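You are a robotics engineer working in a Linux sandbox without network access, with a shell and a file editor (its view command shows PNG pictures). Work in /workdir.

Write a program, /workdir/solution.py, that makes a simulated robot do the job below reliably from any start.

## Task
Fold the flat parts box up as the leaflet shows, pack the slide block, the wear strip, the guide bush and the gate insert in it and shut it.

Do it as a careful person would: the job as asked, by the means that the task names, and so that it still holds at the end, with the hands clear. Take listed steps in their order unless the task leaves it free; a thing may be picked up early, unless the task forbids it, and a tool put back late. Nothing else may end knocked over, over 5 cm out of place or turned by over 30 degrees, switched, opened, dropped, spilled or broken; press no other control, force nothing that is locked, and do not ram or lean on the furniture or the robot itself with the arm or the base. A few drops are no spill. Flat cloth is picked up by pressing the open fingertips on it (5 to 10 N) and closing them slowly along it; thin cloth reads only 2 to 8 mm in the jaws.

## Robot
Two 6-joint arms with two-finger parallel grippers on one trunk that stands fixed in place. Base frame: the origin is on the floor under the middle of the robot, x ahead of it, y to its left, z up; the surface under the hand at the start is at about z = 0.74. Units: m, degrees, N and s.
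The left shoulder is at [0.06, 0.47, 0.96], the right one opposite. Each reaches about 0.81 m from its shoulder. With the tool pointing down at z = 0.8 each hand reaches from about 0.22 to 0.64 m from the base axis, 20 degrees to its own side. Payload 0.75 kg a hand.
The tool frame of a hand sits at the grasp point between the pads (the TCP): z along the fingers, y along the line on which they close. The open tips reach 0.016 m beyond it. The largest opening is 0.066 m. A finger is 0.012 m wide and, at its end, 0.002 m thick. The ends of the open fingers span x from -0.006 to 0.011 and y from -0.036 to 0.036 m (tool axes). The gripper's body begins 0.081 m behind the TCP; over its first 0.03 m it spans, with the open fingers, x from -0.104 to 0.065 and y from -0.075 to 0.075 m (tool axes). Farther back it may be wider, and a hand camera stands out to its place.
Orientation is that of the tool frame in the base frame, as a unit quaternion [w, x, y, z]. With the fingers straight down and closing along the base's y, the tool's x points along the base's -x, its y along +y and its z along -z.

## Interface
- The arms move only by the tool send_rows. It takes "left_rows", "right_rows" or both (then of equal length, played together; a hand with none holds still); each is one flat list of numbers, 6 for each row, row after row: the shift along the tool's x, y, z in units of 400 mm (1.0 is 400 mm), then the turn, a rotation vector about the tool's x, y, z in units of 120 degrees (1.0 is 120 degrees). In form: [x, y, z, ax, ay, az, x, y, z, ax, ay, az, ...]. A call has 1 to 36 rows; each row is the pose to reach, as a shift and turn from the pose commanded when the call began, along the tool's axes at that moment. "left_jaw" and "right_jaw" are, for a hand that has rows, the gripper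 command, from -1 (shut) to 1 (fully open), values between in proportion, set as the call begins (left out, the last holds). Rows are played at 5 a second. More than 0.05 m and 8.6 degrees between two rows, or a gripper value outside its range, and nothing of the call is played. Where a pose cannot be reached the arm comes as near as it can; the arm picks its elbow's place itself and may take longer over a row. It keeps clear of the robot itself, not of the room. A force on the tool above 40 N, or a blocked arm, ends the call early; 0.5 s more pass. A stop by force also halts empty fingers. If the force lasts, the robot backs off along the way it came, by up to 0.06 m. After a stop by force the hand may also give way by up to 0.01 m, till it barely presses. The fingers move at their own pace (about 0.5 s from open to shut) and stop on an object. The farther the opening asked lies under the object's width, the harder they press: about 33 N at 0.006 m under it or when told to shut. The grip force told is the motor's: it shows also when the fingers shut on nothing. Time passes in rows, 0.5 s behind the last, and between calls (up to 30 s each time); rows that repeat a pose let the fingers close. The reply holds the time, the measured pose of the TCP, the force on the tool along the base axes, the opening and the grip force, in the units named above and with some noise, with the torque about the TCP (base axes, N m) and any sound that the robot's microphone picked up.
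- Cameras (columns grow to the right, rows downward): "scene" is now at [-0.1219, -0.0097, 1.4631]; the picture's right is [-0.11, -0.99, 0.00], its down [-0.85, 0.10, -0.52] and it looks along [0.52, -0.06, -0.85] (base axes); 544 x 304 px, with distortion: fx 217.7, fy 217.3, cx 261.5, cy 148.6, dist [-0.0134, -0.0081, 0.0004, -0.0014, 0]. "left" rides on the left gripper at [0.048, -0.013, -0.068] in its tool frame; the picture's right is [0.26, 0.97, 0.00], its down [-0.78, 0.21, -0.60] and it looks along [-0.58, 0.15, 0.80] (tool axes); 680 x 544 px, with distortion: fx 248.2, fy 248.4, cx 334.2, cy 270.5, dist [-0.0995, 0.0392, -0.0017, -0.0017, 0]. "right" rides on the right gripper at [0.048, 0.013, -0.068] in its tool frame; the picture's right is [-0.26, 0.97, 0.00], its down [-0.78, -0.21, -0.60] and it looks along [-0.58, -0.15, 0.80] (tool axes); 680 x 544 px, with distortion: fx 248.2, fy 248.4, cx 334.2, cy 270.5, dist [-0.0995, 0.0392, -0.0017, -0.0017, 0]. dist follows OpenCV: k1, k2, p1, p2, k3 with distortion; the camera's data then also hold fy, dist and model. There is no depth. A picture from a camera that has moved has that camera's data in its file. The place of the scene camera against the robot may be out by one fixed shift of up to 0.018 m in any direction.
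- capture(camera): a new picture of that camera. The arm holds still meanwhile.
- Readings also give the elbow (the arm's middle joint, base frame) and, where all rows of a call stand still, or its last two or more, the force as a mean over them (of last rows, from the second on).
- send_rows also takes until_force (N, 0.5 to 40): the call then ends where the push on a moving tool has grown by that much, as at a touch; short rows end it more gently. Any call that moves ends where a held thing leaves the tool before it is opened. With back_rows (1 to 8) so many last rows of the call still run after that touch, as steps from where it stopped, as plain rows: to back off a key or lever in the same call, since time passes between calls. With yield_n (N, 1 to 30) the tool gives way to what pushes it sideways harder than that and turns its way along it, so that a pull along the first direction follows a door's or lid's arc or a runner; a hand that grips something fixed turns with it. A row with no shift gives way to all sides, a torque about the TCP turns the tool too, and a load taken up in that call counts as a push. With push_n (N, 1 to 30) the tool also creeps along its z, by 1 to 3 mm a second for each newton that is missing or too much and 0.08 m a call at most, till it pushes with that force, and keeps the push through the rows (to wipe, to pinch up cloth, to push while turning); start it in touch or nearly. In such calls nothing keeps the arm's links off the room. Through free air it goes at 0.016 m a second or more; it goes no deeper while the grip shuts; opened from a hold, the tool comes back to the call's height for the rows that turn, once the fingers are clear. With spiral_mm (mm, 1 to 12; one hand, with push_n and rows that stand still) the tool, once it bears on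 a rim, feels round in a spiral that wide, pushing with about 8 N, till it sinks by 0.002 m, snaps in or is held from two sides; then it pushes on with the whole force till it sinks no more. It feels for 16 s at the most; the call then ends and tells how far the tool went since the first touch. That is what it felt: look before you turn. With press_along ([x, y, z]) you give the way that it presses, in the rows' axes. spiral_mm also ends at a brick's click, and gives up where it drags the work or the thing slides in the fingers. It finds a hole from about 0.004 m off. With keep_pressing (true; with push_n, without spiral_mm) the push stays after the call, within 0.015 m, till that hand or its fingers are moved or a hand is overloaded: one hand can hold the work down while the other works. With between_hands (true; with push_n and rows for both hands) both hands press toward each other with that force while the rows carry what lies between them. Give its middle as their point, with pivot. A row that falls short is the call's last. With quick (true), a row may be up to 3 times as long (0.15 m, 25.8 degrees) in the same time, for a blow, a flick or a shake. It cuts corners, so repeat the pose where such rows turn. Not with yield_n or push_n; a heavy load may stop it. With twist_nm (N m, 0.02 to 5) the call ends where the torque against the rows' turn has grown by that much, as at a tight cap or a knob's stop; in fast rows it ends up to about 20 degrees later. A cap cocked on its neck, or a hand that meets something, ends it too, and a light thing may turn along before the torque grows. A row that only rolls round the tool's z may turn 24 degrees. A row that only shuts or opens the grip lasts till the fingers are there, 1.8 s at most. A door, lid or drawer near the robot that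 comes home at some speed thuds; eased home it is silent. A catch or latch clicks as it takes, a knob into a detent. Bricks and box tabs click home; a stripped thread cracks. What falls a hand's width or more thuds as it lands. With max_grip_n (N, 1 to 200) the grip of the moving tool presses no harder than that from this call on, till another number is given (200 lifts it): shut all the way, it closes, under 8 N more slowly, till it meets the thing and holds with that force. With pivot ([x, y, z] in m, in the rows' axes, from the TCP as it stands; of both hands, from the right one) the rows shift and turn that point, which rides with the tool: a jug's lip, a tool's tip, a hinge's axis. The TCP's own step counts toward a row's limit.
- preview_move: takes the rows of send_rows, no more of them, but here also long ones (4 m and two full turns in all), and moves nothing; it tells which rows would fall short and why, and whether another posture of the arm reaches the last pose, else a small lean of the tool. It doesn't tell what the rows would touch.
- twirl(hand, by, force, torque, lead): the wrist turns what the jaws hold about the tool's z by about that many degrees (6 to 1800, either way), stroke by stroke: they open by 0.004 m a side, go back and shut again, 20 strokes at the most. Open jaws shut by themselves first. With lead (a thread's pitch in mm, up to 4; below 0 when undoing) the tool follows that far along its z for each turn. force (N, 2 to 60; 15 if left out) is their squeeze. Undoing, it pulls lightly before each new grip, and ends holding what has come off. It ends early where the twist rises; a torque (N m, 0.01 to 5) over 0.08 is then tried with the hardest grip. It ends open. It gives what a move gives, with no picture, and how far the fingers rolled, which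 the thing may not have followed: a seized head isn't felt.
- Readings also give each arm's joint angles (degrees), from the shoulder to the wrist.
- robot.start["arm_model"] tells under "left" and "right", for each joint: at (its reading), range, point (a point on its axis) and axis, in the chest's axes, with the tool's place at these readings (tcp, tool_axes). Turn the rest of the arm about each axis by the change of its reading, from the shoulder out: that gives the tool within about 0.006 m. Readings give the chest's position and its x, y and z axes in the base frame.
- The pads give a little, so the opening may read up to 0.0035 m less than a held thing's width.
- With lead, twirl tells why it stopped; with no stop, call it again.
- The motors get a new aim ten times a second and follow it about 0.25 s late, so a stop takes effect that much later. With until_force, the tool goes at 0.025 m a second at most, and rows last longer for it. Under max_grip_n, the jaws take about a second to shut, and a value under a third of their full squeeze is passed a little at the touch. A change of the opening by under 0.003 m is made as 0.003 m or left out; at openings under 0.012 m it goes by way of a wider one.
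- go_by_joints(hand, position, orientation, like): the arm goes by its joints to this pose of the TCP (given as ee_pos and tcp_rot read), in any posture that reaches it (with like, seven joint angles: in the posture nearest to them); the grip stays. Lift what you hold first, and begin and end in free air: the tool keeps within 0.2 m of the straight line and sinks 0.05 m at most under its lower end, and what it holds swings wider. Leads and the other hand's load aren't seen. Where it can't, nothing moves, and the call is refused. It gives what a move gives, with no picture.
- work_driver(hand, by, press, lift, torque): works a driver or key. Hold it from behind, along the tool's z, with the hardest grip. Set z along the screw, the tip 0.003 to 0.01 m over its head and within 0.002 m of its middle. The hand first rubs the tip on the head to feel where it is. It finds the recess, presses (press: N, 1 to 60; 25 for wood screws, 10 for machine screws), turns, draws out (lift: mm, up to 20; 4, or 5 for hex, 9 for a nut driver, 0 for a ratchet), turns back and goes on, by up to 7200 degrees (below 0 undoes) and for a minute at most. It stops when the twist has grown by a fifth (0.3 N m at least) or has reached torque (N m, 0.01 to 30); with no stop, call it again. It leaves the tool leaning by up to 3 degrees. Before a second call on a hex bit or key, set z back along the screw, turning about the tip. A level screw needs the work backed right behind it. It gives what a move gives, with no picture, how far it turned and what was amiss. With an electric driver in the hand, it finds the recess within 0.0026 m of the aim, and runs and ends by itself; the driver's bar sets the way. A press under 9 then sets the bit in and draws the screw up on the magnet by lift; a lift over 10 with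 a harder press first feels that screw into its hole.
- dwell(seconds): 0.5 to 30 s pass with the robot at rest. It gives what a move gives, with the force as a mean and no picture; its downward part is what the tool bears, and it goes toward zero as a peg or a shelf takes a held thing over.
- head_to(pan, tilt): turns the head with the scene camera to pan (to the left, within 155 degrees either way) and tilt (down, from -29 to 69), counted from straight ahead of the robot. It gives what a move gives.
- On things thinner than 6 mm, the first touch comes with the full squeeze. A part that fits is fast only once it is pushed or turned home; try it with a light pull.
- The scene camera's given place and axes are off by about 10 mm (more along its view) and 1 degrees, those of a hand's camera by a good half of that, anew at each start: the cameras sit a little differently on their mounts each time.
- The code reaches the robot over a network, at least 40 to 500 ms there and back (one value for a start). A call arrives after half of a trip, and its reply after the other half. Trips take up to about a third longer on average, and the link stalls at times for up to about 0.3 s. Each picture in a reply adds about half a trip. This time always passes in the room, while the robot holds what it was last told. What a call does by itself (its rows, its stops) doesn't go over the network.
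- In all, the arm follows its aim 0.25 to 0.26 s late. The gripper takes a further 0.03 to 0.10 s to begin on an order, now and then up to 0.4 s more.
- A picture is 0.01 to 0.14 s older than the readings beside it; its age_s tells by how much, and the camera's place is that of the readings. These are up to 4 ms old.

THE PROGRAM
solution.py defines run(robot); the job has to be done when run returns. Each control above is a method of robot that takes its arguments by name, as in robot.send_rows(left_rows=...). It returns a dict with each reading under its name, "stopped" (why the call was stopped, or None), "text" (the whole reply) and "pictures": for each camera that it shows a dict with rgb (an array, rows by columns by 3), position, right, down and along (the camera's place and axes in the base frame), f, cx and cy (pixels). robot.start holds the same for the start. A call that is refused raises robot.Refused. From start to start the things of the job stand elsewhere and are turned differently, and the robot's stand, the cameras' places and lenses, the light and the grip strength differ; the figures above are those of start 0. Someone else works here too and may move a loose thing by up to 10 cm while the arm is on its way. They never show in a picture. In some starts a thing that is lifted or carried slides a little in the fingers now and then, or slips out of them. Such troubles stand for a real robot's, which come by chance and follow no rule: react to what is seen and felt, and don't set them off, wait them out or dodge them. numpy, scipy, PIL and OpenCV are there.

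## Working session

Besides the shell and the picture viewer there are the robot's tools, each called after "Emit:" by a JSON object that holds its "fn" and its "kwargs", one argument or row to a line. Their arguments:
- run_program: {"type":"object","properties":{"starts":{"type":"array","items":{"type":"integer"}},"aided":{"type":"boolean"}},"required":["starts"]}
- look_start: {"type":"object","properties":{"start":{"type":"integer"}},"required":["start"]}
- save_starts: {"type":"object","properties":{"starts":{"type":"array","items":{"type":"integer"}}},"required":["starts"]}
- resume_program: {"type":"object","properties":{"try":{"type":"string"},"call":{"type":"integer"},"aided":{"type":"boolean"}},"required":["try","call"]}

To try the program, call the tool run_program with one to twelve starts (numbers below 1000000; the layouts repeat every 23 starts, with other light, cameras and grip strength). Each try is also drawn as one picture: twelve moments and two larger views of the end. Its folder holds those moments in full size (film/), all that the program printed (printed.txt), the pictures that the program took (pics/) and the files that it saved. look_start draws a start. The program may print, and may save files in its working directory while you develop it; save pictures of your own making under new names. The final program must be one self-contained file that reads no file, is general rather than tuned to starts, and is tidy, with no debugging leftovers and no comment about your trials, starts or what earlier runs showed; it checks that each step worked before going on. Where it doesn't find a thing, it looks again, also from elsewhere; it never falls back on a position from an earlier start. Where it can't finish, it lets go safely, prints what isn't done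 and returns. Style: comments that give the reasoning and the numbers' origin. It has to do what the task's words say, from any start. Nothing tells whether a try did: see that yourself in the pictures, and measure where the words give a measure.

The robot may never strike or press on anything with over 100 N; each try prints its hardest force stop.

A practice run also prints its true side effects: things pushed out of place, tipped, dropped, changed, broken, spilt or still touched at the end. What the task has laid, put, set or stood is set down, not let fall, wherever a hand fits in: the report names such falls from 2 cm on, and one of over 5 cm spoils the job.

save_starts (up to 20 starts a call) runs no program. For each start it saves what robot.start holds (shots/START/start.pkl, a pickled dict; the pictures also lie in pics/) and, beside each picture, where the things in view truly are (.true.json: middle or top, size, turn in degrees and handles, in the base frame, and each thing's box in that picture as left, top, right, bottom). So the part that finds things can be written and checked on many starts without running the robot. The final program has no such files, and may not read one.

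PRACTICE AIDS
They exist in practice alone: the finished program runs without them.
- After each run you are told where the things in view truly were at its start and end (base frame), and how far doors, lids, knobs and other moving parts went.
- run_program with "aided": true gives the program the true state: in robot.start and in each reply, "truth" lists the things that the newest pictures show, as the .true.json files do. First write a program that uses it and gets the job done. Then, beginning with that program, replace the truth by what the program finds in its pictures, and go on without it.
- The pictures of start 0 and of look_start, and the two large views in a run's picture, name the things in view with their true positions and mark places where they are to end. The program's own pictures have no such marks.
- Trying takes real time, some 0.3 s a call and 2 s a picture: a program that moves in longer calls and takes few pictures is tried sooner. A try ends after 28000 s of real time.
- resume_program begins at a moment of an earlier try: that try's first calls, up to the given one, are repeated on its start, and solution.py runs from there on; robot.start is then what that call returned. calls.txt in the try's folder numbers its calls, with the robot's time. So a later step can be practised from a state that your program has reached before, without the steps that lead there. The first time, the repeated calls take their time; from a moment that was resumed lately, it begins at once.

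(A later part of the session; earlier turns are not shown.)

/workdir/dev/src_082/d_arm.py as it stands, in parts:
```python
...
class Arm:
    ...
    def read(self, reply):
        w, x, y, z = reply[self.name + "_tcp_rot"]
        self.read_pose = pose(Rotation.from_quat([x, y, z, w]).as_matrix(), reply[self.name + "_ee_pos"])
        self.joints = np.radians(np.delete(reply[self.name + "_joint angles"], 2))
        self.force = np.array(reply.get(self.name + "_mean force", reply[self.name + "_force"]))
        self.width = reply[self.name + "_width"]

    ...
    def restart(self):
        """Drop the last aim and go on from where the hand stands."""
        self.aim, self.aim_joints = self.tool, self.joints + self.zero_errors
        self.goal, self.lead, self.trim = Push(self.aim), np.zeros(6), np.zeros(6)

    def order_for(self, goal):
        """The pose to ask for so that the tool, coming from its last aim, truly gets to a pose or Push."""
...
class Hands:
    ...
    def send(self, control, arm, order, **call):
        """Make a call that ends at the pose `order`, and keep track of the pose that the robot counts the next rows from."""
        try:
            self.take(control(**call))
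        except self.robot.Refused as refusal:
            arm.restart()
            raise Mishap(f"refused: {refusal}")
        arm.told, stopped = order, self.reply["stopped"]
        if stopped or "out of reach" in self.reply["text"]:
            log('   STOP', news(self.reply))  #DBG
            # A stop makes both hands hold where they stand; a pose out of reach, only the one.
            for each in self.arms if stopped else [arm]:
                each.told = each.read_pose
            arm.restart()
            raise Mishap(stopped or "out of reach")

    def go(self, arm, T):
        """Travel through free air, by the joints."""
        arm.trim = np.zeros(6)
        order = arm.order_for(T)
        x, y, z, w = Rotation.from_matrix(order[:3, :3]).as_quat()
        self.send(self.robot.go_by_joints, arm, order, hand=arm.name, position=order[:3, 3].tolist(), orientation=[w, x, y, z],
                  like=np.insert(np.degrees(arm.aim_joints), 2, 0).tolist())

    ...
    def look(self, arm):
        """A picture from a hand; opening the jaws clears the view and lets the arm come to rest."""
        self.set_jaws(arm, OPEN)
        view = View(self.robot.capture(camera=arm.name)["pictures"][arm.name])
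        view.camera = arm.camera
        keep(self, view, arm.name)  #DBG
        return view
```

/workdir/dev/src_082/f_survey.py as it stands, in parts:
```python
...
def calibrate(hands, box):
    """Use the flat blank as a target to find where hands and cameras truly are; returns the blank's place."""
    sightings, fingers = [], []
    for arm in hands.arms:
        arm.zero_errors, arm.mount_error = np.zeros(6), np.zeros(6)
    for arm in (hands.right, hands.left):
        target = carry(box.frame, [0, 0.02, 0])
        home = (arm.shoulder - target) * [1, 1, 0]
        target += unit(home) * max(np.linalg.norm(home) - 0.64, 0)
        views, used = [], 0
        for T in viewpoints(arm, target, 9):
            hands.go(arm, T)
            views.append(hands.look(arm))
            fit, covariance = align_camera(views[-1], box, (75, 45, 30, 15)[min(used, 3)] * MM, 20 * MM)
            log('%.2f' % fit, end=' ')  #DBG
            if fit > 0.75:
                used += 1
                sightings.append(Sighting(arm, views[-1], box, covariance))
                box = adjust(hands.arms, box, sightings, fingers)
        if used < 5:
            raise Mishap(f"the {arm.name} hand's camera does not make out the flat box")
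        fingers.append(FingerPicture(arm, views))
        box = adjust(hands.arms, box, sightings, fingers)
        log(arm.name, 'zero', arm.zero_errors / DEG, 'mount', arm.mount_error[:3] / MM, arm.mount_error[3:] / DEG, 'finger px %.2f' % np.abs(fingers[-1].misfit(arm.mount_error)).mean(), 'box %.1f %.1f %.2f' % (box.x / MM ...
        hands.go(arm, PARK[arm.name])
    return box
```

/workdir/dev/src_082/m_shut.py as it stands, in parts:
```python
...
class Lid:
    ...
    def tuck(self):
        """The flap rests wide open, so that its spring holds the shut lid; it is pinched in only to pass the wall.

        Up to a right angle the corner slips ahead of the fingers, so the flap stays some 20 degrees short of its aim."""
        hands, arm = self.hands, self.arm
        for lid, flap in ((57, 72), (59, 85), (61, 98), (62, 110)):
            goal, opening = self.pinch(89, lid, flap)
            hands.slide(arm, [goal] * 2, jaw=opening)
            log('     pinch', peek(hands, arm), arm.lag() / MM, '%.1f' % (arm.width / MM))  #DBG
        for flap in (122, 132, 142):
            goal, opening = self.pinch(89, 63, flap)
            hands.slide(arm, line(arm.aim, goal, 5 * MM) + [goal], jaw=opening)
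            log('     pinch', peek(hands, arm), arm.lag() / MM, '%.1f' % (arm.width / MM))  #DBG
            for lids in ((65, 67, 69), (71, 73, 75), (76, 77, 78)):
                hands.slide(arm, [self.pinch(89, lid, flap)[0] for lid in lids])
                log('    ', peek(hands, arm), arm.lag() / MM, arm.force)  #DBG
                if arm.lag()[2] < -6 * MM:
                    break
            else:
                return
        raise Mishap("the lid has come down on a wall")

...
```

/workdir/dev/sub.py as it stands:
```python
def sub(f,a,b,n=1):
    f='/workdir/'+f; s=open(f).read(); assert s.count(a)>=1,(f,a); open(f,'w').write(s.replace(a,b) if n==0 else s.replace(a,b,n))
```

```bash
cd /workdir; cat src/k_pack.py
```

```text
# ---------------------------------------------------------------- finding and packing the parts
# name: size, holes in the top face (place along it, diameter) and place in the box; all in mm, as
# measured on rectified pictures. The long parts go in the back row, as the hand leans in over the
# front wall; all stay 14 mm clear of where wings and flap come down.
PARTS = {
    "slide block": ((50, 32, 18), [(10, 10.5)], (-35, 26)),
    "wear strip": ((54, 28, 16), [(-15, 7.5), (15, 7.5)], (35, 26)),
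    "guide bush": ((36, 36, 18), [(0, 19)], (-35, -26)),
    "gate insert": ((34, 34, 17), [(0, 12.5)], (35, -26)),
}
BOARD = 12 * MM   # the kit board's thickness
LEVELS = (TABLE + BOARD, TABLE + CARD / 2)   # a part lies on the board, or else on the table or the box's floor
BINS = 18   # directions in which edges are told apart


def top_edges(name):
    """Points (mm) on the rim of a part's top face and on its holes, each with the direction across the edge."""
    (length, width, _), holes, _ = PARTS[name]

    def circle(x, diameter, count):
        return [(x + diameter / 2 * np.cos(a), diameter / 2 * np.sin(a), a) for a in np.arange(count) * 2 * np.pi / count]

    shares = np.linspace(-0.42, 0.42, 8)
    rim = [point for s in (0.5, -0.5) for k in shares for point in ((s * length, k * width, 0), (k * length, s * width, np.pi / 2))]
    rim = circle(0, length, 32) if name == "guide bush" else rim
    return np.array(rim + [point for hole in holes for point in circle(*hole, 16 // len(holes))])


def edge_strengths(rgb, spread=3):
    """For each direction, how clearly a picture shows an edge across it (0 to 1), within `spread` pixels."""
    dx, dy = np.gradient(cv2.GaussianBlur(np.log(rgb + 10), (0, 0), 0.8), axis=(0, 1))
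    maps = []
    for a in np.arange(BINS) * np.pi / BINS:
        across, along = np.abs(dx * np.cos(a) + dy * np.sin(a)), np.abs(dy * np.cos(a) - dx * np.sin(a))
        strength = (across - 1.5 * along).max(2).clip(0).astype(np.float32)
        strength = cv2.GaussianBlur(cv2.dilate(strength, np.ones((spread, spread), np.uint8)), (0, 0), 0.8)
        maps.append(strength / (strength + 0.04))
    return np.array(maps)


def not_robot(view):
    """The bush is as black as the robot, but only the robot reaches the picture's lower edge."""
    labels = cv2.connectedComponents(view.hidden.astype(np.uint8))[1]
    return ((labels == 0) | ~np.isin(labels, labels[-1])).astype(np.uint8)


def edge_maps(views, centre, half, height):
    """The views' edge strengths on a level plane, a cell a mm."""
    offsets = np.arange(-half, half + 1) * MM
    gx, gy = np.meshgrid(centre[0] + offsets, centre[1] + offsets, indexing="ij")
    total, count = np.zeros((BINS, *gx.shape), np.float32), np.zeros(gx.shape, np.float32)
    for view in views:
        pixels = view.project(np.stack([gx, gy, 0 * gx + height], -1)).astype(np.float32)
        valid = cv2.erode(cv2.remap(not_robot(view), pixels, None, cv2.INTER_NEAREST), np.ones((5, 5), np.uint8))
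        total += valid * edge_strengths(cv2.remap(view.rgb.astype(np.float32), pixels, None, cv2.INTER_LINEAR))
        count += valid
    return total / np.maximum(count, 0.6 * len(views))


def level_fits(views, name, T, box):
    """Whether the ground round a part goes with its height. 40 % of the board's blue is pale, but at most 12 % of the wood's."""
    size = np.array(PARTS[name][0]) * MM
    on_board = T[2, 3] - size[2] / 2 > TABLE + BOARD / 2
    if (np.abs(carry(inverse(box.frame), T[:3, 3]))[:2] < np.array([91, 71]) * MM).all():
        return not on_board
    corners = carry(T, size * [(x, y, z) for x in (-0.5, 0.5) for y in (-0.5, 0.5) for z in (-0.5, 0.5)])
    ring = carry(T, np.insert(top_edges(name)[:32, :2] * MM * (1 + 12 * MM / size[:2]), 2, -size[2] / 2, 1))
    grey = [True, False]
    for view in views:
        hull, pixels = cv2.convexHull(view.project(corners).astype(np.float32)), view.project(ring)
        pixels = pixels[view.shows(pixels) & [cv2.pointPolygonTest(hull, p, True) < -1 for p in pixels.tolist()]]
        grey += list(view.sample(view.pale, pixels) > 0.22 * (view.sample(view.rgb[..., 2].astype(float), pixels) + 5))
    return np.mean(grey) > 0.3 if on_board else np.mean(grey) < 0.7


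def search_parts(views, centre, reach, box):
    """The parts that lie flat within reach of a point, as name: pose of the middle.

    They are shiny and may mirror any colour, so they are known by the edges of their top faces."""
    rim, half = 34, int(reach / MM)
    found = []
    for floor in LEVELS:
        maps = edge_maps(views, centre, half + rim, floor + 17 * MM)
        for name, (size, _, _) in PARTS.items():
            x, y, across = top_edges(name).T
            for yaw in np.radians(np.arange(0, {"slide block": 360, "wear strip": 180, "gate insert": 90}.get(name, 1), 4)):
                rows = np.round(rim + x * np.cos(yaw) - y * np.sin(yaw)).astype(int)
                columns = np.round(rim + x * np.sin(yaw) + y * np.cos(yaw)).astype(int)
                bins = np.round((across + yaw) * BINS / np.pi).astype(int) % BINS
                score = sum(maps[b, r:r + 2 * half + 1, c:c + 2 * half + 1] for b, r, c in zip(bins, rows, columns)) / len(x)
                cell = np.unravel_index(score.argmax(), score.shape)
                middle = np.r_[centre[:2] + (np.array(cell) - half) * MM, floor + size[2] * MM / 2]
                found.append((float(score[cell]), name, pose(turn(Z * yaw), middle)))
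    parts = {}
    for score, name, T in sorted(found, key=lambda each: -each[0]):
        # A part in full view scores 0.73 or more; another part, print or a corner of the box 0.6 at most.
        if (score > 0.66 and name not in parts and all(apart(T, other)[0] > 25 * MM for other in parts.values())
                and level_fits(views, name, T, box)):
            parts[name] = T
            scores[name] = score  #DBG
    return parts


scores = {}  #DBG
def wire_frame(name):
    """Points on all of a part's edges, their directions, and the normals of the two faces that meet in each."""
    size, rows = np.array(PARTS[name][0]) * MM, []
    # The insert's hole does not go through, so it may be out of sight.
    for k, (x, y, across) in enumerate(top_edges(name)[:32 if name == "gate insert" else None]):
        out = heading(across) * np.sign(heading(across) @ (x, y, 0))
        rows += [(np.array([x, y, 0]) * MM + up * size[2] / 2, np.cross(out, Z), up, out if k < 32 else up) for up in (Z, -Z)]
    if name != "guide bush":
        rows += [(size * (x, y, z) / 2, Z, x * X, y * Y) for x in (1, -1) for y in (1, -1) for z in (-0.55, 0, 0.55)]
    return np.array(rows).transpose(1, 0, 2)


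def search_fallen(views, name, centre, others):
    """Score and pose of a part within 0.1 m of a point; it may stand, lean or lie on something.

    Poses are drawn at random; the best ones are varied by less and less, against ever sharper edges."""
    frame, random, count = wire_frame(name), np.random.default_rng(0), 100000
    patch = centre + np.array([(x, y, 20) for x in range(-80, 81, 20) for y in range(-80, 81, 20)]) * MM
    views = sorted(views, key=lambda view: -view.shows(view.project(patch)).mean() / np.linalg.norm(view.camera[:3, 3] - centre))[:4]

    def poses(states):
        R = Rotation.from_euler("ZYZ", states[:, 2:5]).as_matrix()
        return R, np.column_stack([states[:, :2], states[:, 5] - (R[:, 2] @ frame[0].T).min(1)])

    def edge_scores(states, maps, stride):
        R, middle = poses(states)
        points, along, *normals = (each[::stride] @ R.transpose(0, 2, 1) for each in frame)
        points, total = points + middle[:, None], 0
        for view, edges in zip(views, maps):
            pixels = view.project(points)
            du, dv = np.moveaxis(view.project(points + along * MM) - pixels, 2, 0)
            weight = np.hypot(du, dv) * (np.sum(normals * (view.camera[:3, 3] - points), 3) > 0).any(0) + 1e-9
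            u, v = np.moveaxis(np.clip(pixels + 0.5, 0, np.subtract(view.hidden.shape[::-1], 1)).astype(int), 2, 0)
            total += np.average(edges[np.round(np.arctan2(-dv, du) * BINS / np.pi).astype(int) % BINS, v, u], 1, weight)
        return total / len(views) * np.all([np.linalg.norm(middle - T[:3, 3], axis=1) > 16 * MM for T in others], 0)

    # A state is x, y, the heading of the tilt, the tilt, the turn about the face's normal, and the
    # height of what bears the part: the table, the board, another part or the box's walls.
    states = np.column_stack([centre[:2] + random.uniform(-0.1, 0.1, (count, 2)), random.uniform(0, 2 * np.pi, count),
                              random.uniform(-20, 150, count).clip(0, 90) * DEG, random.integers(0, 4, count) * 90 * DEG,
                              TABLE + random.choice([0, 0, 12, 12, 22, 50], count) * MM])
    step = np.array([5 * MM, 5 * MM, 14 * DEG, 14 * DEG, 5 * DEG, 3 * MM])
    for spread, kept, share in ((9, 800, 1), (7, 400, 0.7), (5, 200, 0.5), (3, 100, 0.3), (3, 50, 0.15), (2, 20, 0.1), (2, 1, 0)):
        maps = [np.where(not_robot(view), edge_strengths(view.rgb.astype(np.float32), spread), 0.3) for view in views]
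        batches = np.array_split(states, len(states) // 2000 + 1)
        score = np.concatenate([edge_scores(batch, maps, 3 if spread > 7 else 1) for batch in batches])
        best = states[np.argsort(-score)[:kept]]
        states = np.vstack([best] + [best + random.normal(size=best.shape) * step * share for _ in range(25)])
        states[:, 5] = states[:, 5].clip(TABLE - 1 * MM, TABLE + 55 * MM)
    (R,), (middle,) = poses(best)
    log('  fallen %.2f' % score.max(), middle / MM, 'tilt %.0f' % np.degrees(np.arccos(R[2, 2])))  #DBG
    return score.max(), pose(turn(Z * np.arctan2(R[1, 0], R[0, 0])) if R[2, 2] > np.cos(8 * DEG) else R, middle)


def lies_flat(T):
    return T[2, 2] > np.cos(1 * DEG)


def obstacles_to(name, parts, box):
    """Points on the box's rims and on the top faces of the other parts."""
    return np.vstack([box.rims(CREASES)] + [carry(T, np.insert(top_edges(other)[:32, :2] * share, 2, PARTS[other][0][2] / 2, 1) * MM)
                                            for other, T in parts.items() if other != name for share in (1, 0.5)])


def in_place(name, T, box):
    """Whether a part lies on the box's floor, near enough to its place to leave the others theirs."""
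    x, y, z = carry(inverse(box.frame), T[:3, 3]) / MM
    return np.hypot(*np.subtract((x, y), PARTS[name][2])) < 13 and z < PARTS[name][0][2] / 2 + 8


class Transfer:
    """One way to take a part and set it in the box; the hand leans, as the box is at the end of its reach."""

    def __init__(self, hands, arm, name, part, box, obstacles, toward, side, lean, way):
        self.hands, self.arm, self.name = hands, arm, name
        size, _, place = PARTS[name]
        self.width = (size[0] if name == "guide bush" else np.abs(np.cross(toward, Z)) @ size) * MM
        R = leaning(lean, toward, side * np.cross(toward, Z))
        seat = placed(R @ Z * (size[2] * MM / 2 - 4 * MM) / np.cos(lean), R)
        self.target = box.frame @ pose(turn(Z * (-np.pi / 2 - np.arctan2(toward[1], toward[0]))), np.r_[place, size[2] / 2] * MM + Z * CARD)
        self.pick, self.place = part @ seat, self.target @ seat
        # The jaws open less widely where a neighbour is near.
        spare = np.clip(2 * clearance(self.pick, self.width, obstacles) - 8 * MM, 10 * MM, 20 * MM)
        self.opening = min(self.width + spare, OPEN)
        # With a wall between them too, the jaws would take the whole box along.
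        x, y, z = carry(inverse(self.pick), obstacles[obstacles[:, 2] > part[2, 3]]).T
        self.alone = not np.any((np.abs(x) < 15 * MM) & (np.abs(y) < self.opening / 2) & (z < TIP[2]))
        # A part that touches down early has slid out along the fingers, and so toward the row behind it.
        self.places = [self.place, pose(None, -box.frame[:3, 1] * 7 * MM) @ self.place][:1 + (place[1] < 0)]
        self.hover = raised(self.pick, 80 * MM)
        swing = rotvec_of(self.target[:3, :3] @ part[:3, :3].T)[2]
        swing -= 2 * np.pi * np.sign(swing) * way
        n = int(max(apart(part, self.target)[0] / (20 * MM), abs(swing) / (7 * DEG))) + 1
        self.path = []
        for share in np.linspace(0, 1, n + 1):
            middle = part[:3, 3] + share * (self.target[:3, 3] - part[:3, 3])
            # It may slide or swing down in the jaws, so it goes 30 mm above the other parts and the box's walls.
            outside = (np.abs(carry(inverse(box.frame), middle))[:2] / MM - (93, 73)).max()
            middle[2] = TABLE + (np.interp(outside, (55, 110), (83, 60)) + size[2] / 2) * MM
            self.path.append(pose(turn(Z * swing * share) @ part[:3, :3], middle) @ seat)
        self.ease = self.arm.path_ease([self.hover, self.pick] + self.path + [self.place])
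        self.room = min(clearance(self.place, self.width + 8 * MM, obstacles), 2 * clearance(self.pick, self.opening, obstacles),
                        FAR_LIMIT + 20 * MM - max(carry(T, BODY)[:, 0].max() for T in self.path))

    def holds(self):
        return abs(self.arm.width - self.width) < 5 * MM

    def check(self):
        if not self.holds():
            raise Mishap(f"the {self.name} is not in the jaws")

    def run(self):
        hands, arm = self.hands, self.arm
        hands.move(arm, raised(self.pick, 24 * MM), step=20 * MM, jaw=self.opening, max_grip_n=FULL_GRIP)
        hands.settle(arm)
        hands.move(arm, self.pick)
        if arm.lag()[2] < -7 * MM:
            raise Mishap(f"a finger has come down on something beside the {self.name}")
        hands.settle(arm)
        hands.set_jaws(arm, 0)
        log('   width %.1f' % (arm.width / MM), arm.lag() / MM)  #DBG
        if arm.width > self.width + 1.7 * MM:   # the part alone reads within 1 mm, and card adds 2.7
            raise Mishap(f"the jaws hold more than the {self.name}")
        self.check()
        try:
            hands.move(arm, self.path[0])
            self.check()
            sabotage(self)  #DBG
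            hands.play(arm, self.path)
            hands.settle(arm)
        except Mishap:
            # A part that is still held is not let fall: it goes back to where it lay.
            hands.set_jaws(arm, 0)
            if self.holds():
                hands.move(arm, *self.path[np.argmin([apart(T, arm.tool)[0] for T in self.path])::-1], self.pick)
            raise
        log('   carried %.1f' % (arm.width / MM), arm.lag() / MM)  #DBG
        self.check()
        for place in self.places:
            hands.move(arm, raised(place, 18 * MM), step=8 * MM)
            hands.settle(arm)
            hands.move(arm, raised(place, -2 * MM), step=3 * MM)
            log('   down %.1f' % (arm.width / MM), arm.lag() / MM, arm.force)  #DBG
            if arm.lag()[2] > -7 * MM:
                break
        hands.set_jaws(arm, self.width + 8 * MM)
        hands.move(arm, raised(place, 0.1), step=15 * MM)


def shove(hands, name, parts, box):
    """Press a fingertip on a part and draw it 35 mm into the clear; if it stands or leans, that lays it flat."""
    arm, part, obstacles = hands.left, parts[name], obstacles_to(name, parts, box)
    size, upward = np.array(PARTS[name][0]) * MM, part[2, :3]
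    face = np.abs(upward).argmax()
    top = part[:3, 3] + part[:3, face] * np.sign(upward[face]) * size[face] / 2
    # As a leaning part slides off its prop, its face sinks under the finger.
    sink = (face == 2) * (top[2] - part[2, 3] + np.abs(upward) @ size / 2 - size[2])

    def promise(way):
        downhill = way @ part[:3, 2] * np.sign(upward[2])
        room = np.hypot(*(obstacles - top - way * 35 * MM).T[:2]).min()
        return min(room / MM, 60) + 60 * (downhill if face == 2 else abs(downhill)) + 5 * way @ unit(box.frame[:3, 3] - top)

    def merit(T):
        path = [raised(T, HOVER), T, stroke @ T]
        return min(arm.path_ease(path) / DEG, 10, min(clearance(each, 0, obstacles) for each in path) / MM + 4) - 10 * T[2, 2]

    headings = [heading(angle) for angle in np.radians(np.arange(0, 360, 20))]
    stroke = pose(None, max(headings, key=promise) * 35 * MM - Z * sink)
    T = max((placed(top, leaning(lean * DEG, a, b)) for lean in (0, 18, 36) for a in headings[::2 if lean else 18] for b in headings[::2]), key=merit)
    log('  shove', top / MM, stroke[:3, 3] / MM, 'merit %.1f' % merit(T))  #DBG
    hands.go(arm, raised(T, HOVER))
    hands.move(arm, raised(T, 10 * MM), step=20 * MM, jaw=0)
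    hands.settle(arm)
    for depth in (5, 10, 15):
        hands.move(arm, raised(T, -depth * MM), step=3 * MM)
        log('   press', arm.lag() / MM)  #DBG
        if arm.lag()[2] < -3.5 * MM:
            break
    hands.move(arm, stroke @ arm.aim, step=4 * MM)
    hands.move(arm, raised(arm.aim, HOVER), step=15 * MM)


def floor_pin(arm, box, x):
    """The shut fingers on the floor, leaning in over the front wall, clear of the other hand; with their ease."""
    poses = [box.frame @ placed(np.array([x, -10 * MM, CARD]), leaning(28 * DEG, -Y, side * X)) for side in (1, -1)]
    return max(((min(arm.ease(T), arm.ease(raised(T, HOVER))), T) for T in poses), key=lambda pair: pair[0])


def packing_ease(arm, box):
    """Ease of the left hand over the box's far corners."""
    return min(max(arm.ease(box.frame @ placed(np.array([x, 26, 7]) * MM, leaning(lean * DEG, -Y, side * X)))
                   for lean in (16, 25, 34) for side in (1, -1)) for x in (-35, 35))


def best_transfer(hands, arms, name, parts, box):
    obstacles = obstacles_to(name, parts, box)
    directions = np.radians(np.arange(0, 360, 30 if name == "guide bush" else 90))
    leans = np.radians((6, 12, 18, 24) if PARTS[name][2][1] < 0 else (16, 22, 28, 34))
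    choice = [Transfer(hands, arm, name, parts[name], box, obstacles, heading(d), side, lean, way)
              for arm in arms for d in directions for side in (1, -1) for lean in leans for way in (0, 1)]
    # A grip across the length leaves only 6 mm beside each finger, so it is second choice.
    return max((t for t in choice if t.ease > 0 and t.alone), default=None,
               key=lambda t: min(t.ease / DEG, 10, t.room / MM + 3) - 7 * (t.width > 40 * MM) - 0.1 * len(t.path))
```

```bash
cd /workdir; python3 - <<'E'
exec(open('/workdir/dev/sub.py').read())
sub('src/d_arm.py','''                each.told = each.read_pose
            arm.restart()
''','''                each.told = each.read_pose
            arm.restart()
            if stopped and "left the tool" in stopped:
                # The moving hand is then held from as far above its reading as it sags.
                arm.told = arm.order_for(arm.tool)
''')
sub('src/m_shut.py','for flap in (122, 132, 142):','for flap in (127, 136, 145):')
sub('src/f_survey.py','''            hands.go(arm, T)
            views.append(hands.look(arm))
''','''            try:
                hands.go(arm, T)
            except Mishap as why:
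                if str(why).startswith("refused"):
                    continue   # the robot finds no way to this one; five of the nine are enough
                raise
            views.append(hands.look(arm))
''')
E
python3 dev/final.py; python3 dev/lint.py | tail -20; grep -h -o "STOP.*left the tool.\{0,120\}" runs/083_start12[5-7]/printed.txt | head -3
```

```text
2383 lines; longest 150
CompletedProcess(args='python3 -m pyflakes /workdir/solution.py', returncode=1, stdout='', stderr='
python3.13: No module named pyflakes\n')
unused local k in wire_frame
unused local out in wire_frame
unused local edge_scores in search_fallen
unused local step in search_fallen
unused local spread in search_fallen
unused local share in search_fallen
unused local name in obstacles_to
unused local box in floor_pin
unused local x in floor_pin
unused local hands in best_transfer
unused local obstacles in best_transfer
unused local directions in best_transfer
unused local leans in best_transfer
unused local opening in through
unused local more in through
unused local locked in look_over
unused local loose in look_over
unused local box in lambda
unused local box in grip
unused local states in holds
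```

```bash
cd /workdir; sed -n 1,100p src/a_head.py; grep -n "DBG" src/*.py | grep -v -E "^\S+\s+(log|keep|peek|checkpoint|parted|calibrated|sabotage|finish)\(" | cut -c1-170
```

```text
"""Fold the flat parts box up as its leaflet shows, pack the four parts in it and shut it.

The head's camera finds the flat blank. The blank then serves as the target on which both arms and
their cameras are calibrated, as the readings alone are some degrees out at the fingertips.

From there on the box is followed as a model of hinged panels, fitted to the hand's pictures before
and after every action. That fit is also the check: a step is repeated until its creases rest at the
wanted angles. Between steps the box is slid to where the arms have room and reach for the next one.

Poses are 4 x 4 matrices in the base frame. Lengths are metres and angles radians, except in the
tables and arguments that are marked as mm or degrees.
"""
import re

import numpy as np
import cv2
from scipy.ndimage import map_coordinates
from scipy.spatial.transform import Rotation

MM = 0.001
DEG = np.pi / 180
X, Y, Z = np.eye(3)
TABLE = 0.74


class GiveUp(Exception):
    """The job cannot be finished; the text says why."""


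class Mishap(Exception):
    """A move did not go as planned; the step is looked at and tried again."""


# ---------------------------------------------------------------- rigid motions
def unit(v):
    v = np.asarray(v, float)
    return v / np.linalg.norm(v)


def turn(rotvec):
    """Rotation matrix of a rotation vector (Rodrigues)."""
    x, y, z = rotvec
    a = (x * x + y * y + z * z) ** 0.5
    if a < 1e-12:
        return np.eye(3)
    K = np.array([[0, -z, y], [z, 0, -x], [-y, x, 0]]) / a
    return np.eye(3) + np.sin(a) * K + (1 - np.cos(a)) * K @ K


def rotvec_of(R):
    return Rotation.from_matrix(R).as_rotvec()


def pose(R=None, p=(0, 0, 0)):
    T = np.eye(4)
    T[:3, :3] = np.eye(3) if R is None else R
    T[:3, 3] = p
    return T


def inverse(T):
    return pose(T[:3, :3].T, -T[:3, :3].T @ T[:3, 3])


def carry(T, points):
    return np.asarray(points, float) @ T[:3, :3].T + T[:3, 3]


def nudge(v):
    """Pose of a small shift v[:3] and turn v[3:]."""
    return pose(turn(v[3:]), v[:3])


def about(point, rotvec):
    """Turn about an axis through a point."""
    R = turn(rotvec)
    return pose(R, point - R @ point)


def axes(z, y):
    """Tool axes with the fingers along z, closing as nearly along y as that allows."""
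    z = unit(z)
    y = unit(y - z * np.dot(y, z))
    return np.column_stack([np.cross(y, z), y, z])


def wrap(angle):
    return (angle + np.pi) % (2 * np.pi) - np.pi


def least_squares(residuals, x, steps=4, h=1e-5):
    """Gauss-Newton; returns the solution and its covariance."""
    x = np.array(x, float)
    for _ in range(steps):
        r = residuals(x)
        J = np.column_stack([(residuals(x + h * e) - r) / h for e in np.eye(len(x))])
        covariance = np.linalg.inv(J.T @ J)
        x -= covariance @ J.T @ r
    return x, covariance

src/g_follow.py:34:    moved.outlines = outlines  #DBG
src/i_fold.py:62:        tips(self, 'squeezed (span %.1f)' % (span / MM))  #DBG
src/i_fold.py:65:        tips(self, 'tilted')  #DBG
src/k_pack.py:100:            scores[name] = score  #DBG
src/k_pack.py:104:scores = {}  #DBG
src/n_job.py:67:        box = judged(self, box, outcomes, least)  #DBG
src/n_job.py:511:    job, first = begin(job, robot)  #DBG
src/n_job.py:513:    to_do = to_do[first:LAST]  #DBG
```

Emit:
{"fn": "run_program", "kwargs": {
  "starts": [200,201,202,203,204,205,206,207,208,209,210,211],
  "aided": false
}}

```text
start 200: the program ran to its end; ended at 1589 s after 979 calls; force stops 0; side effects: none; picture: runs/084_start200/film.png
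truly, at the start (base frame, m): flat parts box middle [0.489, -0.229, 0.741], turned 142.0 degrees; slide block middle [0.517, 0.026, 0.761], turned 160.0 degrees; flat parts box inside top [0.488, -0.23, 0.743], turned 142.0 degrees; wear strip middle [0.46, 0.139, 0.76], turned 160.0 degrees; guide bush middle [0.431, 0.058, 0.761], turned 160.0 degrees; gate insert middle [0.547, 0.108, 0.76], turned 160.0 degrees; flat parts box right back ear middle [0.338, -0.233, 0.741], turned to 0.0 degrees (shut 90.0, open 0.0); flat parts box right side middle [0.397, -0.157, 0.741], turned to 0.0 degrees (shut 90.0, open 0.0); flat parts box right lid wing middle [0.289, -0.314, 0.741], turned to 0.0 degrees (shut 90.0, open 0.0); flat parts box right front ear middle [0.457, -0.081, 0.741], turned to -0.0 degrees (shut 90.0, open 0.0); flat parts box back wall middle [0.43, -0.305, 0.741], turned to -0.0 degrees (shut 90.0, open 0.0); flat parts box lid middle [0.374, -0.377, 0.741], turned to 0.0 degrees (shut 90.0, open 0.0); flat parts box front wall middle [0.548, -0.153, 0.741], turned to -0.0 degrees (shut 90.0, open 0.0); grey kit board middle [0.492, 0.091, 0.746], turned 160.0 degrees; flat parts box wall top middle [0.565, -0.131, 0.741], turned to -0.0 degrees (shut 90.0, open 0.0); flat parts box inner wall middle [0.582, -0.109, 0.741], turned to -0.0 degrees (shut 90.0, open 0.0)
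truly, at the end (base frame, m): flat parts box middle [0.335, -0.12, 0.741], turned -153.0 degrees; slide block middle [0.38, -0.127, 0.752], turned 118.0 degrees; flat parts box inside top [0.336, -0.121, 0.743], turned -153.0 degrees; wear strip middle [0.315, -0.158, 0.751], turned 118.0 degrees; guide bush middle [0.354, -0.077, 0.752], turned -170.0 degrees; gate insert middle [0.292, -0.109, 0.751], turned 117.0 degrees; flat parts box right back ear middle [0.311, -0.21, 0.765], turned to 89.5 degrees (shut 90.0, open 0.0); flat parts box back wall middle [0.369, -0.184, 0.766], turned to 87.5 degrees (shut 90.0, open 0.0); flat parts box right lid wing middle [0.26, -0.164, 0.769], turned to 88.9 degrees (shut 90.0, open 0.0); flat parts box right side middle [0.255, -0.162, 0.766], turned to 91.5 degrees (shut 90.0, open 0.0); flat parts box lid middle [0.339, -0.126, 0.788], turned to 94.5 degrees (shut 90.0, open 0.0); flat parts box left back ear middle [0.424, -0.151, 0.766], turned to 89.4 degrees (shut 90.0, open 0.0); grey kit board middle [0.492, 0.092, 0.746], turned 161.0 degrees; flat parts box right front ear middle [0.249, -0.088, 0.765], turned to 89.6 degrees (shut 90.0, open 0.0); flat parts box wall top middle [0.304, -0.059, 0.791], turned to 78.6 degrees (shut 90.0, open 0.0)
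truly, parts that move: flat parts box right back ear turns from 90 (shut) to 0 (open) degrees: 0 at the start, -20.3 to 155.9 on the way, 89.5 at the end; flat parts box right side turns from 90 (shut) to 0 (open) degrees: 0 at the start, 0 to 146.5 on the way, 91.5 at the end; flat parts box right lid wing turns from 90 (shut) to 0 (open) degrees: 0 at the start, -0.1 to 162.5 on the way, 88.9 at the end; flat parts box right front ear turns from 90 (shut) to 0 (open) degrees: -0 at the start, -20.1 to 157.1 on the way, 89.6 at the end; flat parts box back wall turns from 90 (shut) to 0 (open) degrees: -0 at the start, -1.4 to 90.5 on the way, 87.5 at the end; flat parts box lid turns from 90 (shut) to 0 (open) degrees: 0 at the start, -0.3 to 94.5 on the way, 94.5 at the end; flat parts box front wall turns from 90 (shut) to 0 (open) degrees: -0 at the start, -1.7 to 90.6 on the way, 89.5 at the end; flat parts box wall top turns from 90 (shut) to 0 (open) degrees: -0 at the start, -0 to 81.4 on the way, 78.6 at the end
mishap: the lid has come down on a wall
The box is folded, packed and shut.

start 201: the program ran to its end; ended at 1537 s after 901 calls; force stops 1, the hardest at 40 N; side effects: none; picture: runs/084_start201/film.png
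truly, at the start (base frame, m): flat parts box middle [0.513, -0.172, 0.741], turned 169.0 degrees; slide block middle [0.559, 0.169, 0.761], turned -170.0 degrees; flat parts box inside top [0.512, -0.174, 0.743], turned 169.0 degrees; wear strip middle [0.453, 0.237, 0.76], turned -170.0 degrees; guide bush middle [0.469, 0.152, 0.761], turned -170.0 degrees; gate insert middle [0.543, 0.254, 0.76], turned -170.0 degrees; grey kit board middle [0.505, 0.211, 0.746], turned -170.0 degrees; flat parts box right front ear middle [0.417, -0.055, 0.741], turned to -0.0 degrees (shut 90.0, open 0.0); flat parts box right side middle [0.399, -0.15, 0.741], turned to 0.0 degrees (shut 90.0, open 0.0); flat parts box right back ear middle [0.381, -0.244, 0.741], turned to 0.0 degrees (shut 90.0, open 0.0); flat parts box front wall middle [0.531, -0.078, 0.741], turned to -0.0 degrees (shut 90.0, open 0.0); flat parts box wall top middle [0.536, -0.05, 0.741], turned to -0.0 degrees (shut 90.0, open 0.0); flat parts box inner wall middle [0.541, -0.024, 0.741], turned to -0.0 degrees (shut 90.0, open 0.0); flat parts box back wall middle [0.494, -0.267, 0.741], turned to -0.0 degrees (shut 90.0, open 0.0); flat parts box right lid wing middle [0.373, -0.339, 0.741], turned to 0.0 degrees (shut 90.0, open 0.0)
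truly, at the end (base frame, m): flat parts box middle [0.328, -0.106, 0.741], turned -155.0 degrees; slide block middle [0.37, -0.117, 0.752], turned 114.0 degrees; flat parts box inside top [0.329, -0.108, 0.743], turned -155.0 degrees; wear strip middle [0.31, -0.15, 0.751], turned -65.0 degrees; guide bush middle [0.347, -0.066, 0.752], turned -114.0 degrees; gate insert middle [0.285, -0.098, 0.751], turned -66.0 degrees; flat parts box right back ear middle [0.299, -0.195, 0.766], turned to 89.7 degrees (shut 90.0, open 0.0); flat parts box back wall middle [0.359, -0.172, 0.766], turned to 87.5 degrees (shut 90.0, open 0.0); grey kit board middle [0.505, 0.211, 0.746], turned -170.0 degrees; flat parts box right lid wing middle [0.251, -0.147, 0.771], turned to 89.1 degrees (shut 90.0, open 0.0); flat parts box right side middle [0.245, -0.145, 0.766], turned to 89.3 degrees (shut 90.0, open 0.0); flat parts box lid middle [0.331, -0.113, 0.79], turned to 93.1 degrees (shut 90.0, open 0.0); flat parts box left back ear middle [0.415, -0.141, 0.766], turned to 89.7 degrees (shut 90.0, open 0.0)
truly, parts that move: flat parts box right front ear turns from 90 (shut) to 0 (open) degrees: -0 at the start, -21.6 to 157.9 on the way, 89.6 at the end; flat parts box right side turns from 90 (shut) to 0 (open) degrees: 0 at the start, -0.1 to 147.4 on the way, 89.3 at the end; flat parts box right back ear turns from 90 (shut) to 0 (open) degrees: 0 at the start, -21.8 to 156.9 on the way, 89.7 at the end; flat parts box front wall turns from 90 (shut) to 0 (open) degrees: -0 at the start, -0.7 to 90.7 on the way, 89.5 at the end; flat parts box wall top turns from 90 (shut) to 0 (open) degrees: -0 at the start, -0.6 to 81.9 on the way, 80 at the end; flat parts box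 inner wall turns from 90 (shut) to 0 (open) degrees: -0 at the start, -0.3 to 141.9 on the way, 99.1 at the end; flat parts box back wall turns from 90 (shut) to 0 (open) degrees: -0 at the start, -1.3 to 90.5 on the way, 87.5 at the end; flat parts box right lid wing turns from 90 (shut) to 0 (open) degrees: 0 at the start, 0 to 162.4 on the way, 89.1 at the end
mishap: stopped in row 10 (right hand): the force on the tool passed its limit at 40 N (the readings are from after the stop); the commanded pose is now the measured one
The box is folded, packed and shut.

start 202: the program ran to its end; ended at 1515 s after 912 calls; force stops 0; side effects: none; picture: runs/084_start202/film.png
truly, at the start (base frame, m): flat parts box middle [0.332, -0.125, 0.741], turned -91.0 degrees; slide block middle [0.401, 0.233, 0.761], turned -32.0 degrees; flat parts box inside top [0.334, -0.125, 0.743], turned -91.0 degrees; wear strip middle [0.434, 0.111, 0.76], turned -32.0 degrees; guide bush middle [0.479, 0.185, 0.761], turned -32.0 degrees; gate insert middle [0.355, 0.159, 0.76], turned -32.0 degrees; grey kit board middle [0.412, 0.165, 0.746], turned -32.0 degrees; flat parts box front wall middle [0.236, -0.124, 0.741], turned to -0.0 degrees (shut 90.0, open 0.0); flat parts box left front ear middle [0.236, -0.008, 0.741], turned to -0.0 degrees (shut 90.0, open 0.0); flat parts box left side middle [0.333, -0.009, 0.741], turned to 0.0 degrees (shut 90.0, open 0.0); flat parts box wall top middle [0.208, -0.124, 0.741], turned to -0.0 degrees (shut 90.0, open 0.0); flat parts box inner wall middle [0.181, -0.123, 0.741], turned to 0.0 degrees (shut 90.0, open 0.0); flat parts box back wall middle [0.428, -0.126, 0.741], turned to -0.0 degrees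 (shut 90.0, open 0.0); flat parts box left back ear middle [0.429, -0.01, 0.741], turned to 0.0 degrees (shut 90.0, open 0.0); flat parts box right front ear middle [0.233, -0.24, 0.741], turned to -0.0 degrees (shut 90.0, open 0.0); flat parts box right side middle [0.331, -0.241, 0.741], turned to 0.0 degrees (shut 90.0, open 0.0)
truly, at the end (base frame, m): flat parts box middle [0.349, -0.119, 0.741], turned -154.0 degrees; slide block middle [0.394, -0.129, 0.752], turned 116.0 degrees; flat parts box inside top [0.349, -0.121, 0.743], turned -154.0 degrees; wear strip middle [0.332, -0.159, 0.751], turned -63.0 degrees; guide bush middle [0.368, -0.079, 0.752], turned 54.0 degrees; gate insert middle [0.304, -0.109, 0.751], turned 28.0 degrees; flat parts box right back ear middle [0.321, -0.209, 0.765], turned to 89.5 degrees (shut 90.0, open 0.0); grey kit board middle [0.412, 0.165, 0.746], turned -32.0 degrees; flat parts box back wall middle [0.38, -0.184, 0.766], turned to 87.6 degrees (shut 90.0, open 0.0); flat parts box right lid wing middle [0.273, -0.161, 0.769], turned to 93.2 degrees (shut 90.0, open 0.0); flat parts box right side middle [0.267, -0.159, 0.766], turned to 90.9 degrees (shut 90.0, open 0.0); flat parts box lid middle [0.352, -0.126, 0.787], turned to 95.1 degrees (shut 90.0, open 0.0); flat parts box left back ear middle [0.435, -0.153, 0.765], turned to 89.5 degrees (shut 90.0, open 0.0); blue t-shirt middle [0.543, -0.622, 0.786], its own corners (two of the hem, then the upper outer ends) [[0.586, -0.523, 0.742], [0.567, -0.555, 0.741], [0.502, -0.524, 0.77], [0.518, -0.525, 0.744]], the middle of its top edge [0.522, -0.68, 0.819], 12% lying open; flat parts box right front ear middle [0.263, -0.085, 0.766], turned to 89.6 degrees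 (shut 90.0, open 0.0); flat parts box wall top middle [0.319, -0.058, 0.791], turned to 81.5 degrees (shut 90.0, open 0.0)
truly, parts that move: flat parts box front wall turns from 90 (shut) to 0 (open) degrees: -0 at the start, -1.1 to 90.7 on the way, 89.5 at the end; flat parts box left front ear turns from 90 (shut) to 0 (open) degrees: -0 at the start, -20.7 to 156.5 on the way, 89.6 at the end; flat parts box left side turns from 90 (shut) to 0 (open) degrees: 0 at the start, 0 to 146.7 on the way, 91.5 at the end; flat parts box wall top turns from 90 (shut) to 0 (open) degrees: -0 at the start, -0 to 83.7 on the way, 81.5 at the end; flat parts box inner wall turns from 90 (shut) to 0 (open) degrees: 0 at the start, -0.1 to 134.3 on the way, 97.6 at the end; flat parts box back wall turns from 90 (shut) to 0 (open) degrees: -0 at the start, -1.4 to 90.5 on the way, 87.6 at the end; flat parts box left back ear turns from 90 (shut) to 0 (open) degrees: 0 at the start, -20.8 to 159.8 on the way, 89.5 at the end; flat parts box right front ear turns from 90 (shut) to 0 (open) degrees: -0 at the start, -24.2 to 157.6 on the way, 89.6 at the end
mishap: the lid has come down on a wall
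The box is folded, packed and shut.

start 203: the program ran to its end; ended at 1557 s after 1038 calls; force stops 1, the hardest at 40 N; side effects: none; picture: runs/084_start203/film.png
truly, at the start (base frame, m): flat parts box middle [0.294, -0.247, 0.741], turned -63.0 degrees; slide block middle [0.456, 0.166, 0.761], turned -58.0 degrees; flat parts box inside top [0.295, -0.247, 0.743], turned -63.0 degrees; wear strip middle [0.43, 0.042, 0.76], turned -58.0 degrees; guide bush middle [0.504, 0.087, 0.761], turned -58.0 degrees; gate insert middle [0.382, 0.12, 0.76], turned -58.0 degrees; grey kit board middle [0.435, 0.1, 0.746], turned -58.0 degrees; flat parts box left back ear middle [0.328, -0.101, 0.741], turned to 0.0 degrees (shut 90.0, open 0.0); flat parts box left side middle [0.242, -0.143, 0.741], turned to 0.0 degrees (shut 90.0, open 0.0); flat parts box back wall middle [0.38, -0.204, 0.741], turned to -0.0 degrees (shut 90.0, open 0.0); flat parts box left lid wing middle [0.417, -0.068, 0.741], turned to 0.0 degrees (shut 90.0, open 0.0); flat parts box lid middle [0.462, -0.164, 0.741], turned to -0.0 degrees (shut 90.0, open 0.0); flat parts box left front ear middle [0.155, -0.187, 0.741], turned to -0.0 degrees (shut 90.0, open 0.0); flat parts box front wall middle [0.208, -0.29, 0.741], turned to -0.0 degrees (shut 90.0, open 0.0); flat parts box right back ear middle [0.431, -0.308, 0.741], turned to 0.0 degrees (shut 90.0, open 0.0); flat parts box lid flap middle [0.539, -0.125, 0.741], turned to 0.0 degrees (shut 90.0, open 0.0)
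truly, at the end (base frame, m): flat parts box middle [0.311, -0.103, 0.741], turned -154.0 degrees; slide block middle [0.354, -0.111, 0.752], turned -63.0 degrees; flat parts box inside top [0.312, -0.104, 0.743], turned -154.0 degrees; wear strip middle [0.291, -0.141, 0.751], turned -64.0 degrees; guide bush middle [0.33, -0.062, 0.752], turned -27.0 degrees; gate insert middle [0.269, -0.094, 0.751], turned 25.0 degrees; flat parts box right back ear middle [0.283, -0.192, 0.766], turned to 89.6 degrees (shut 90.0, open 0.0); flat parts box back wall middle [0.342, -0.168, 0.766], turned to 87.4 degrees (shut 90.0, open 0.0); flat parts box right lid wing middle [0.235, -0.144, 0.772], turned to 91.6 degrees (shut 90.0, open 0.0); flat parts box lid middle [0.314, -0.109, 0.79], turned to 92.6 degrees (shut 90.0, open 0.0); flat parts box right side middle [0.228, -0.143, 0.766], turned to 89.2 degrees (shut 90.0, open 0.0); grey kit board middle [0.435, 0.1, 0.746], turned -58.0 degrees; flat parts box left back ear middle [0.399, -0.136, 0.766], turned to 89.6 degrees (shut 90.0, open 0.0)
truly, parts that move: flat parts box left back ear turns from 90 (shut) to 0 (open) degrees: 0 at the start, -20.6 to 158.6 on the way, 89.6 at the end; flat parts box left side turns from 90 (shut) to 0 (open) degrees: 0 at the start, 0 to 147 on the way, 89.2 at the end; flat parts box back wall turns from 90 (shut) to 0 (open) degrees: -0 at the start, -1.4 to 90.5 on the way, 87.4 at the end; flat parts box left lid wing turns from 90 (shut) to 0 (open) degrees: 0 at the start, 0 to 171.9 on the way, 93.6 at the end; flat parts box lid turns from 90 (shut) to 0 (open) degrees: -0 at the start, -0.3 to 92.6 on the way, 92.6 at the end; flat parts box left front ear turns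 from 90 (shut) to 0 (open) degrees: -0 at the start, -20.7 to 158.7 on the way, 89.6 at the end; flat parts box front wall turns from 90 (shut) to 0 (open) degrees: -0 at the start, -1.1 to 90.6 on the way, 89.5 at the end; flat parts box right back ear turns from 90 (shut) to 0 (open) degrees: 0 at the start, -21.8 to 157.8 on the way, 89.6 at the end
mishap: stopped in row 5 (right hand): the force on the tool passed its limit at 40 N (the readings are from after the stop); the commanded pose is now the measured one
mishap: stopped in row 6 (right hand): the held thing left the tool; the commanded pose is now the measured one
mishap: the guide bush is not in the jaws
The box is folded, packed and shut.

start 204: the program ran to its end; ended at 1621 s after 951 calls; force stops 0; side effects: none; picture: runs/084_start204/film.png
truly, at the start (base frame, m): flat parts box middle [0.339, -0.151, 0.741], turned -79.0 degrees; slide block middle [0.481, 0.127, 0.761], turned -177.0 degrees; flat parts box inside top [0.341, -0.15, 0.743], turned -79.0 degrees; wear strip middle [0.384, 0.209, 0.76], turned -177.0 degrees; guide bush middle [0.389, 0.122, 0.761], turned -177.0 degrees; gate insert middle [0.476, 0.214, 0.76], turned -177.0 degrees; grey kit board middle [0.433, 0.177, 0.746], turned -177.0 degrees; flat parts box left back ear middle [0.411, -0.019, 0.741], turned to 0.0 degrees (shut 90.0, open 0.0); flat parts box left side middle [0.317, -0.037, 0.741], turned to 0.0 degrees (shut 90.0, open 0.0); flat parts box left lid wing middle [0.506, -0.011, 0.741], turned to 0.0 degrees (shut 90.0, open 0.0); flat parts box left front ear middle [0.221, -0.055, 0.741], turned to -0.0 degrees (shut 90.0, open 0.0); flat parts box front wall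 middle [0.245, -0.169, 0.741], turned to -0.0 degrees (shut 90.0, open 0.0); flat parts box wall top middle [0.217, -0.174, 0.741], turned to -0.0 degrees (shut 90.0, open 0.0); flat parts box inner wall middle [0.19, -0.18, 0.741], turned to -0.0 degrees (shut 90.0, open 0.0); flat parts box back wall middle [0.434, -0.132, 0.741], turned to -0.0 degrees (shut 90.0, open 0.0); flat parts box right front ear middle [0.266, -0.283, 0.741], turned to -0.0 degrees (shut 90.0, open 0.0)
truly, at the end (base frame, m): flat parts box middle [0.328, -0.1, 0.741], turned -154.0 degrees; slide block middle [0.373, -0.112, 0.752], turned 114.0 degrees; flat parts box inside top [0.329, -0.101, 0.743], turned -154.0 degrees; wear strip middle [0.31, -0.142, 0.751], turned -65.0 degrees; guide bush middle [0.348, -0.062, 0.752], turned -122.0 degrees; gate insert middle [0.286, -0.091, 0.751], turned -65.0 degrees; flat parts box right back ear middle [0.3, -0.189, 0.766], turned to 89.6 degrees (shut 90.0, open 0.0); grey kit board middle [0.433, 0.177, 0.746], turned -177.0 degrees; flat parts box back wall middle [0.36, -0.165, 0.766], turned to 87.5 degrees (shut 90.0, open 0.0); flat parts box right lid wing middle [0.253, -0.141, 0.771], turned to 92.7 degrees (shut 90.0, open 0.0); flat parts box right side middle [0.246, -0.139, 0.766], turned to 89.3 degrees (shut 90.0, open 0.0); flat parts box lid middle [0.331, -0.106, 0.789], turned to 93.4 degrees (shut 90.0, open 0.0); flat parts box left back ear middle [0.416, -0.134, 0.766], turned to 89.4 degrees (shut 90.0, open 0.0); blue t-shirt middle [0.593, -0.622, 0.786], its own corners (two of the hem, then the upper outer ends) [[0.636, -0.523, 0.742], [0.617, -0.555, 0.741], [0.55, -0.525, 0.768], [0.568, -0.525, 0.744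]], the middle of its top edge [0.572, -0.681, 0.818], 12% lying open
truly, parts that move: flat parts box left back ear turns from 90 (shut) to 0 (open) degrees: 0 at the start, -23.9 to 158.5 on the way, 89.4 at the end; flat parts box left side turns from 90 (shut) to 0 (open) degrees: 0 at the start, 0 to 147.7 on the way, 89.5 at the end; flat parts box left lid wing turns from 90 (shut) to 0 (open) degrees: 0 at the start, 0 to 172 on the way, 95.8 at the end; flat parts box left front ear turns from 90 (shut) to 0 (open) degrees: -0 at the start, -23.7 to 153.1 on the way, 89.6 at the end; flat parts box front wall turns from 90 (shut) to 0 (open) degrees: -0 at the start, -0.8 to 90.7 on the way, 89.5 at the end; flat parts box wall top turns from 90 (shut) to 0 (open) degrees: -0 at the start, -0 to 82.6 on the way, 80.7 at the end; flat parts box inner wall turns from 90 (shut) to 0 (open) degrees: -0 at the start, -0.2 to 141 on the way, 98.4 at the end; flat parts box back wall turns from 90 (shut) to 0 (open) degrees: -0 at the start, -1.3 to 90.5 on the way, 87.5 at the end
The box is folded, packed and shut.

start 205: the program ran to its end; ended at 1489 s after 973 calls; force stops 1, the hardest at 40 N; side effects: none; picture: runs/084_start205/film.png
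truly, at the start (base frame, m): flat parts box middle [0.315, -0.232, 0.741], turned -71.0 degrees; slide block middle [0.499, 0.037, 0.761], turned 164.0 degrees; flat parts box inside top [0.317, -0.232, 0.743], turned -71.0 degrees; wear strip middle [0.436, 0.147, 0.76], turned 164.0 degrees; guide bush middle [0.411, 0.063, 0.761], turned 164.0 degrees; gate insert middle [0.524, 0.121, 0.76], turned 164.0 degrees; flat parts box back wall middle [0.406, -0.201, 0.741], turned to -0.0 degrees (shut 90.0, open 0.0); flat parts box left side middle [0.278, -0.122, 0.741], turned to 0.0 degrees (shut 90.0, open 0.0); flat parts box right side middle [0.352, -0.342, 0.741], turned to 0.0 degrees (shut 90.0, open 0.0); flat parts box left back ear middle [0.368, -0.092, 0.741], turned to 0.0 degrees (shut 90.0, open 0.0); flat parts box right back ear middle [0.443, -0.311, 0.741], turned to 0.0 degrees (shut 90.0, open 0.0); flat parts box front wall middle [0.224, -0.263, 0.741], turned to -0.0 degrees (shut 90.0, open 0.0); flat parts box lid middle [0.492, -0.172, 0.741], turned to -0.0 degrees (shut 90.0, open 0.0); flat parts box wall top middle [0.197, -0.272, 0.741], turned to -0.0 degrees (shut 90.0, open 0.0); flat parts box left lid wing middle [0.461, -0.071, 0.741], turned to 0.0 degrees (shut 90.0, open 0.0); flat parts box right lid wing middle [0.529, -0.271, 0.741], turned to 0.0 degrees (shut 90.0, open 0.0)
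truly, at the end (base frame, m): flat parts box middle [0.334, -0.105, 0.741], turned -154.0 degrees; slide block middle [0.379, -0.115, 0.752], turned 115.0 degrees; flat parts box inside top [0.335, -0.106, 0.743], turned -154.0 degrees; wear strip middle [0.316, -0.145, 0.751], turned 115.0 degrees; guide bush middle [0.356, -0.066, 0.752], turned 129.0 degrees; gate insert middle [0.293, -0.095, 0.751], turned -153.0 degrees; flat parts box right back ear middle [0.306, -0.194, 0.766], turned to 89.6 degrees (shut 90.0, open 0.0); flat parts box back wall middle [0.366, -0.17, 0.766], turned to 87.4 degrees (shut 90.0, open 0.0); flat parts box right lid wing middle [0.258, -0.146, 0.772], turned to 91.4 degrees (shut 90.0, open 0.0); flat parts box right side middle [0.252, -0.144, 0.766], turned to 89.2 degrees (shut 90.0, open 0.0); flat parts box lid middle [0.338, -0.111, 0.79], turned to 92.6 degrees (shut 90.0, open 0.0); flat parts box left back ear middle [0.422, -0.139, 0.766], turned to 89.4 degrees (shut 90.0, open 0.0); grey kit board middle [0.471, 0.1, 0.746], turned 164.0 degrees
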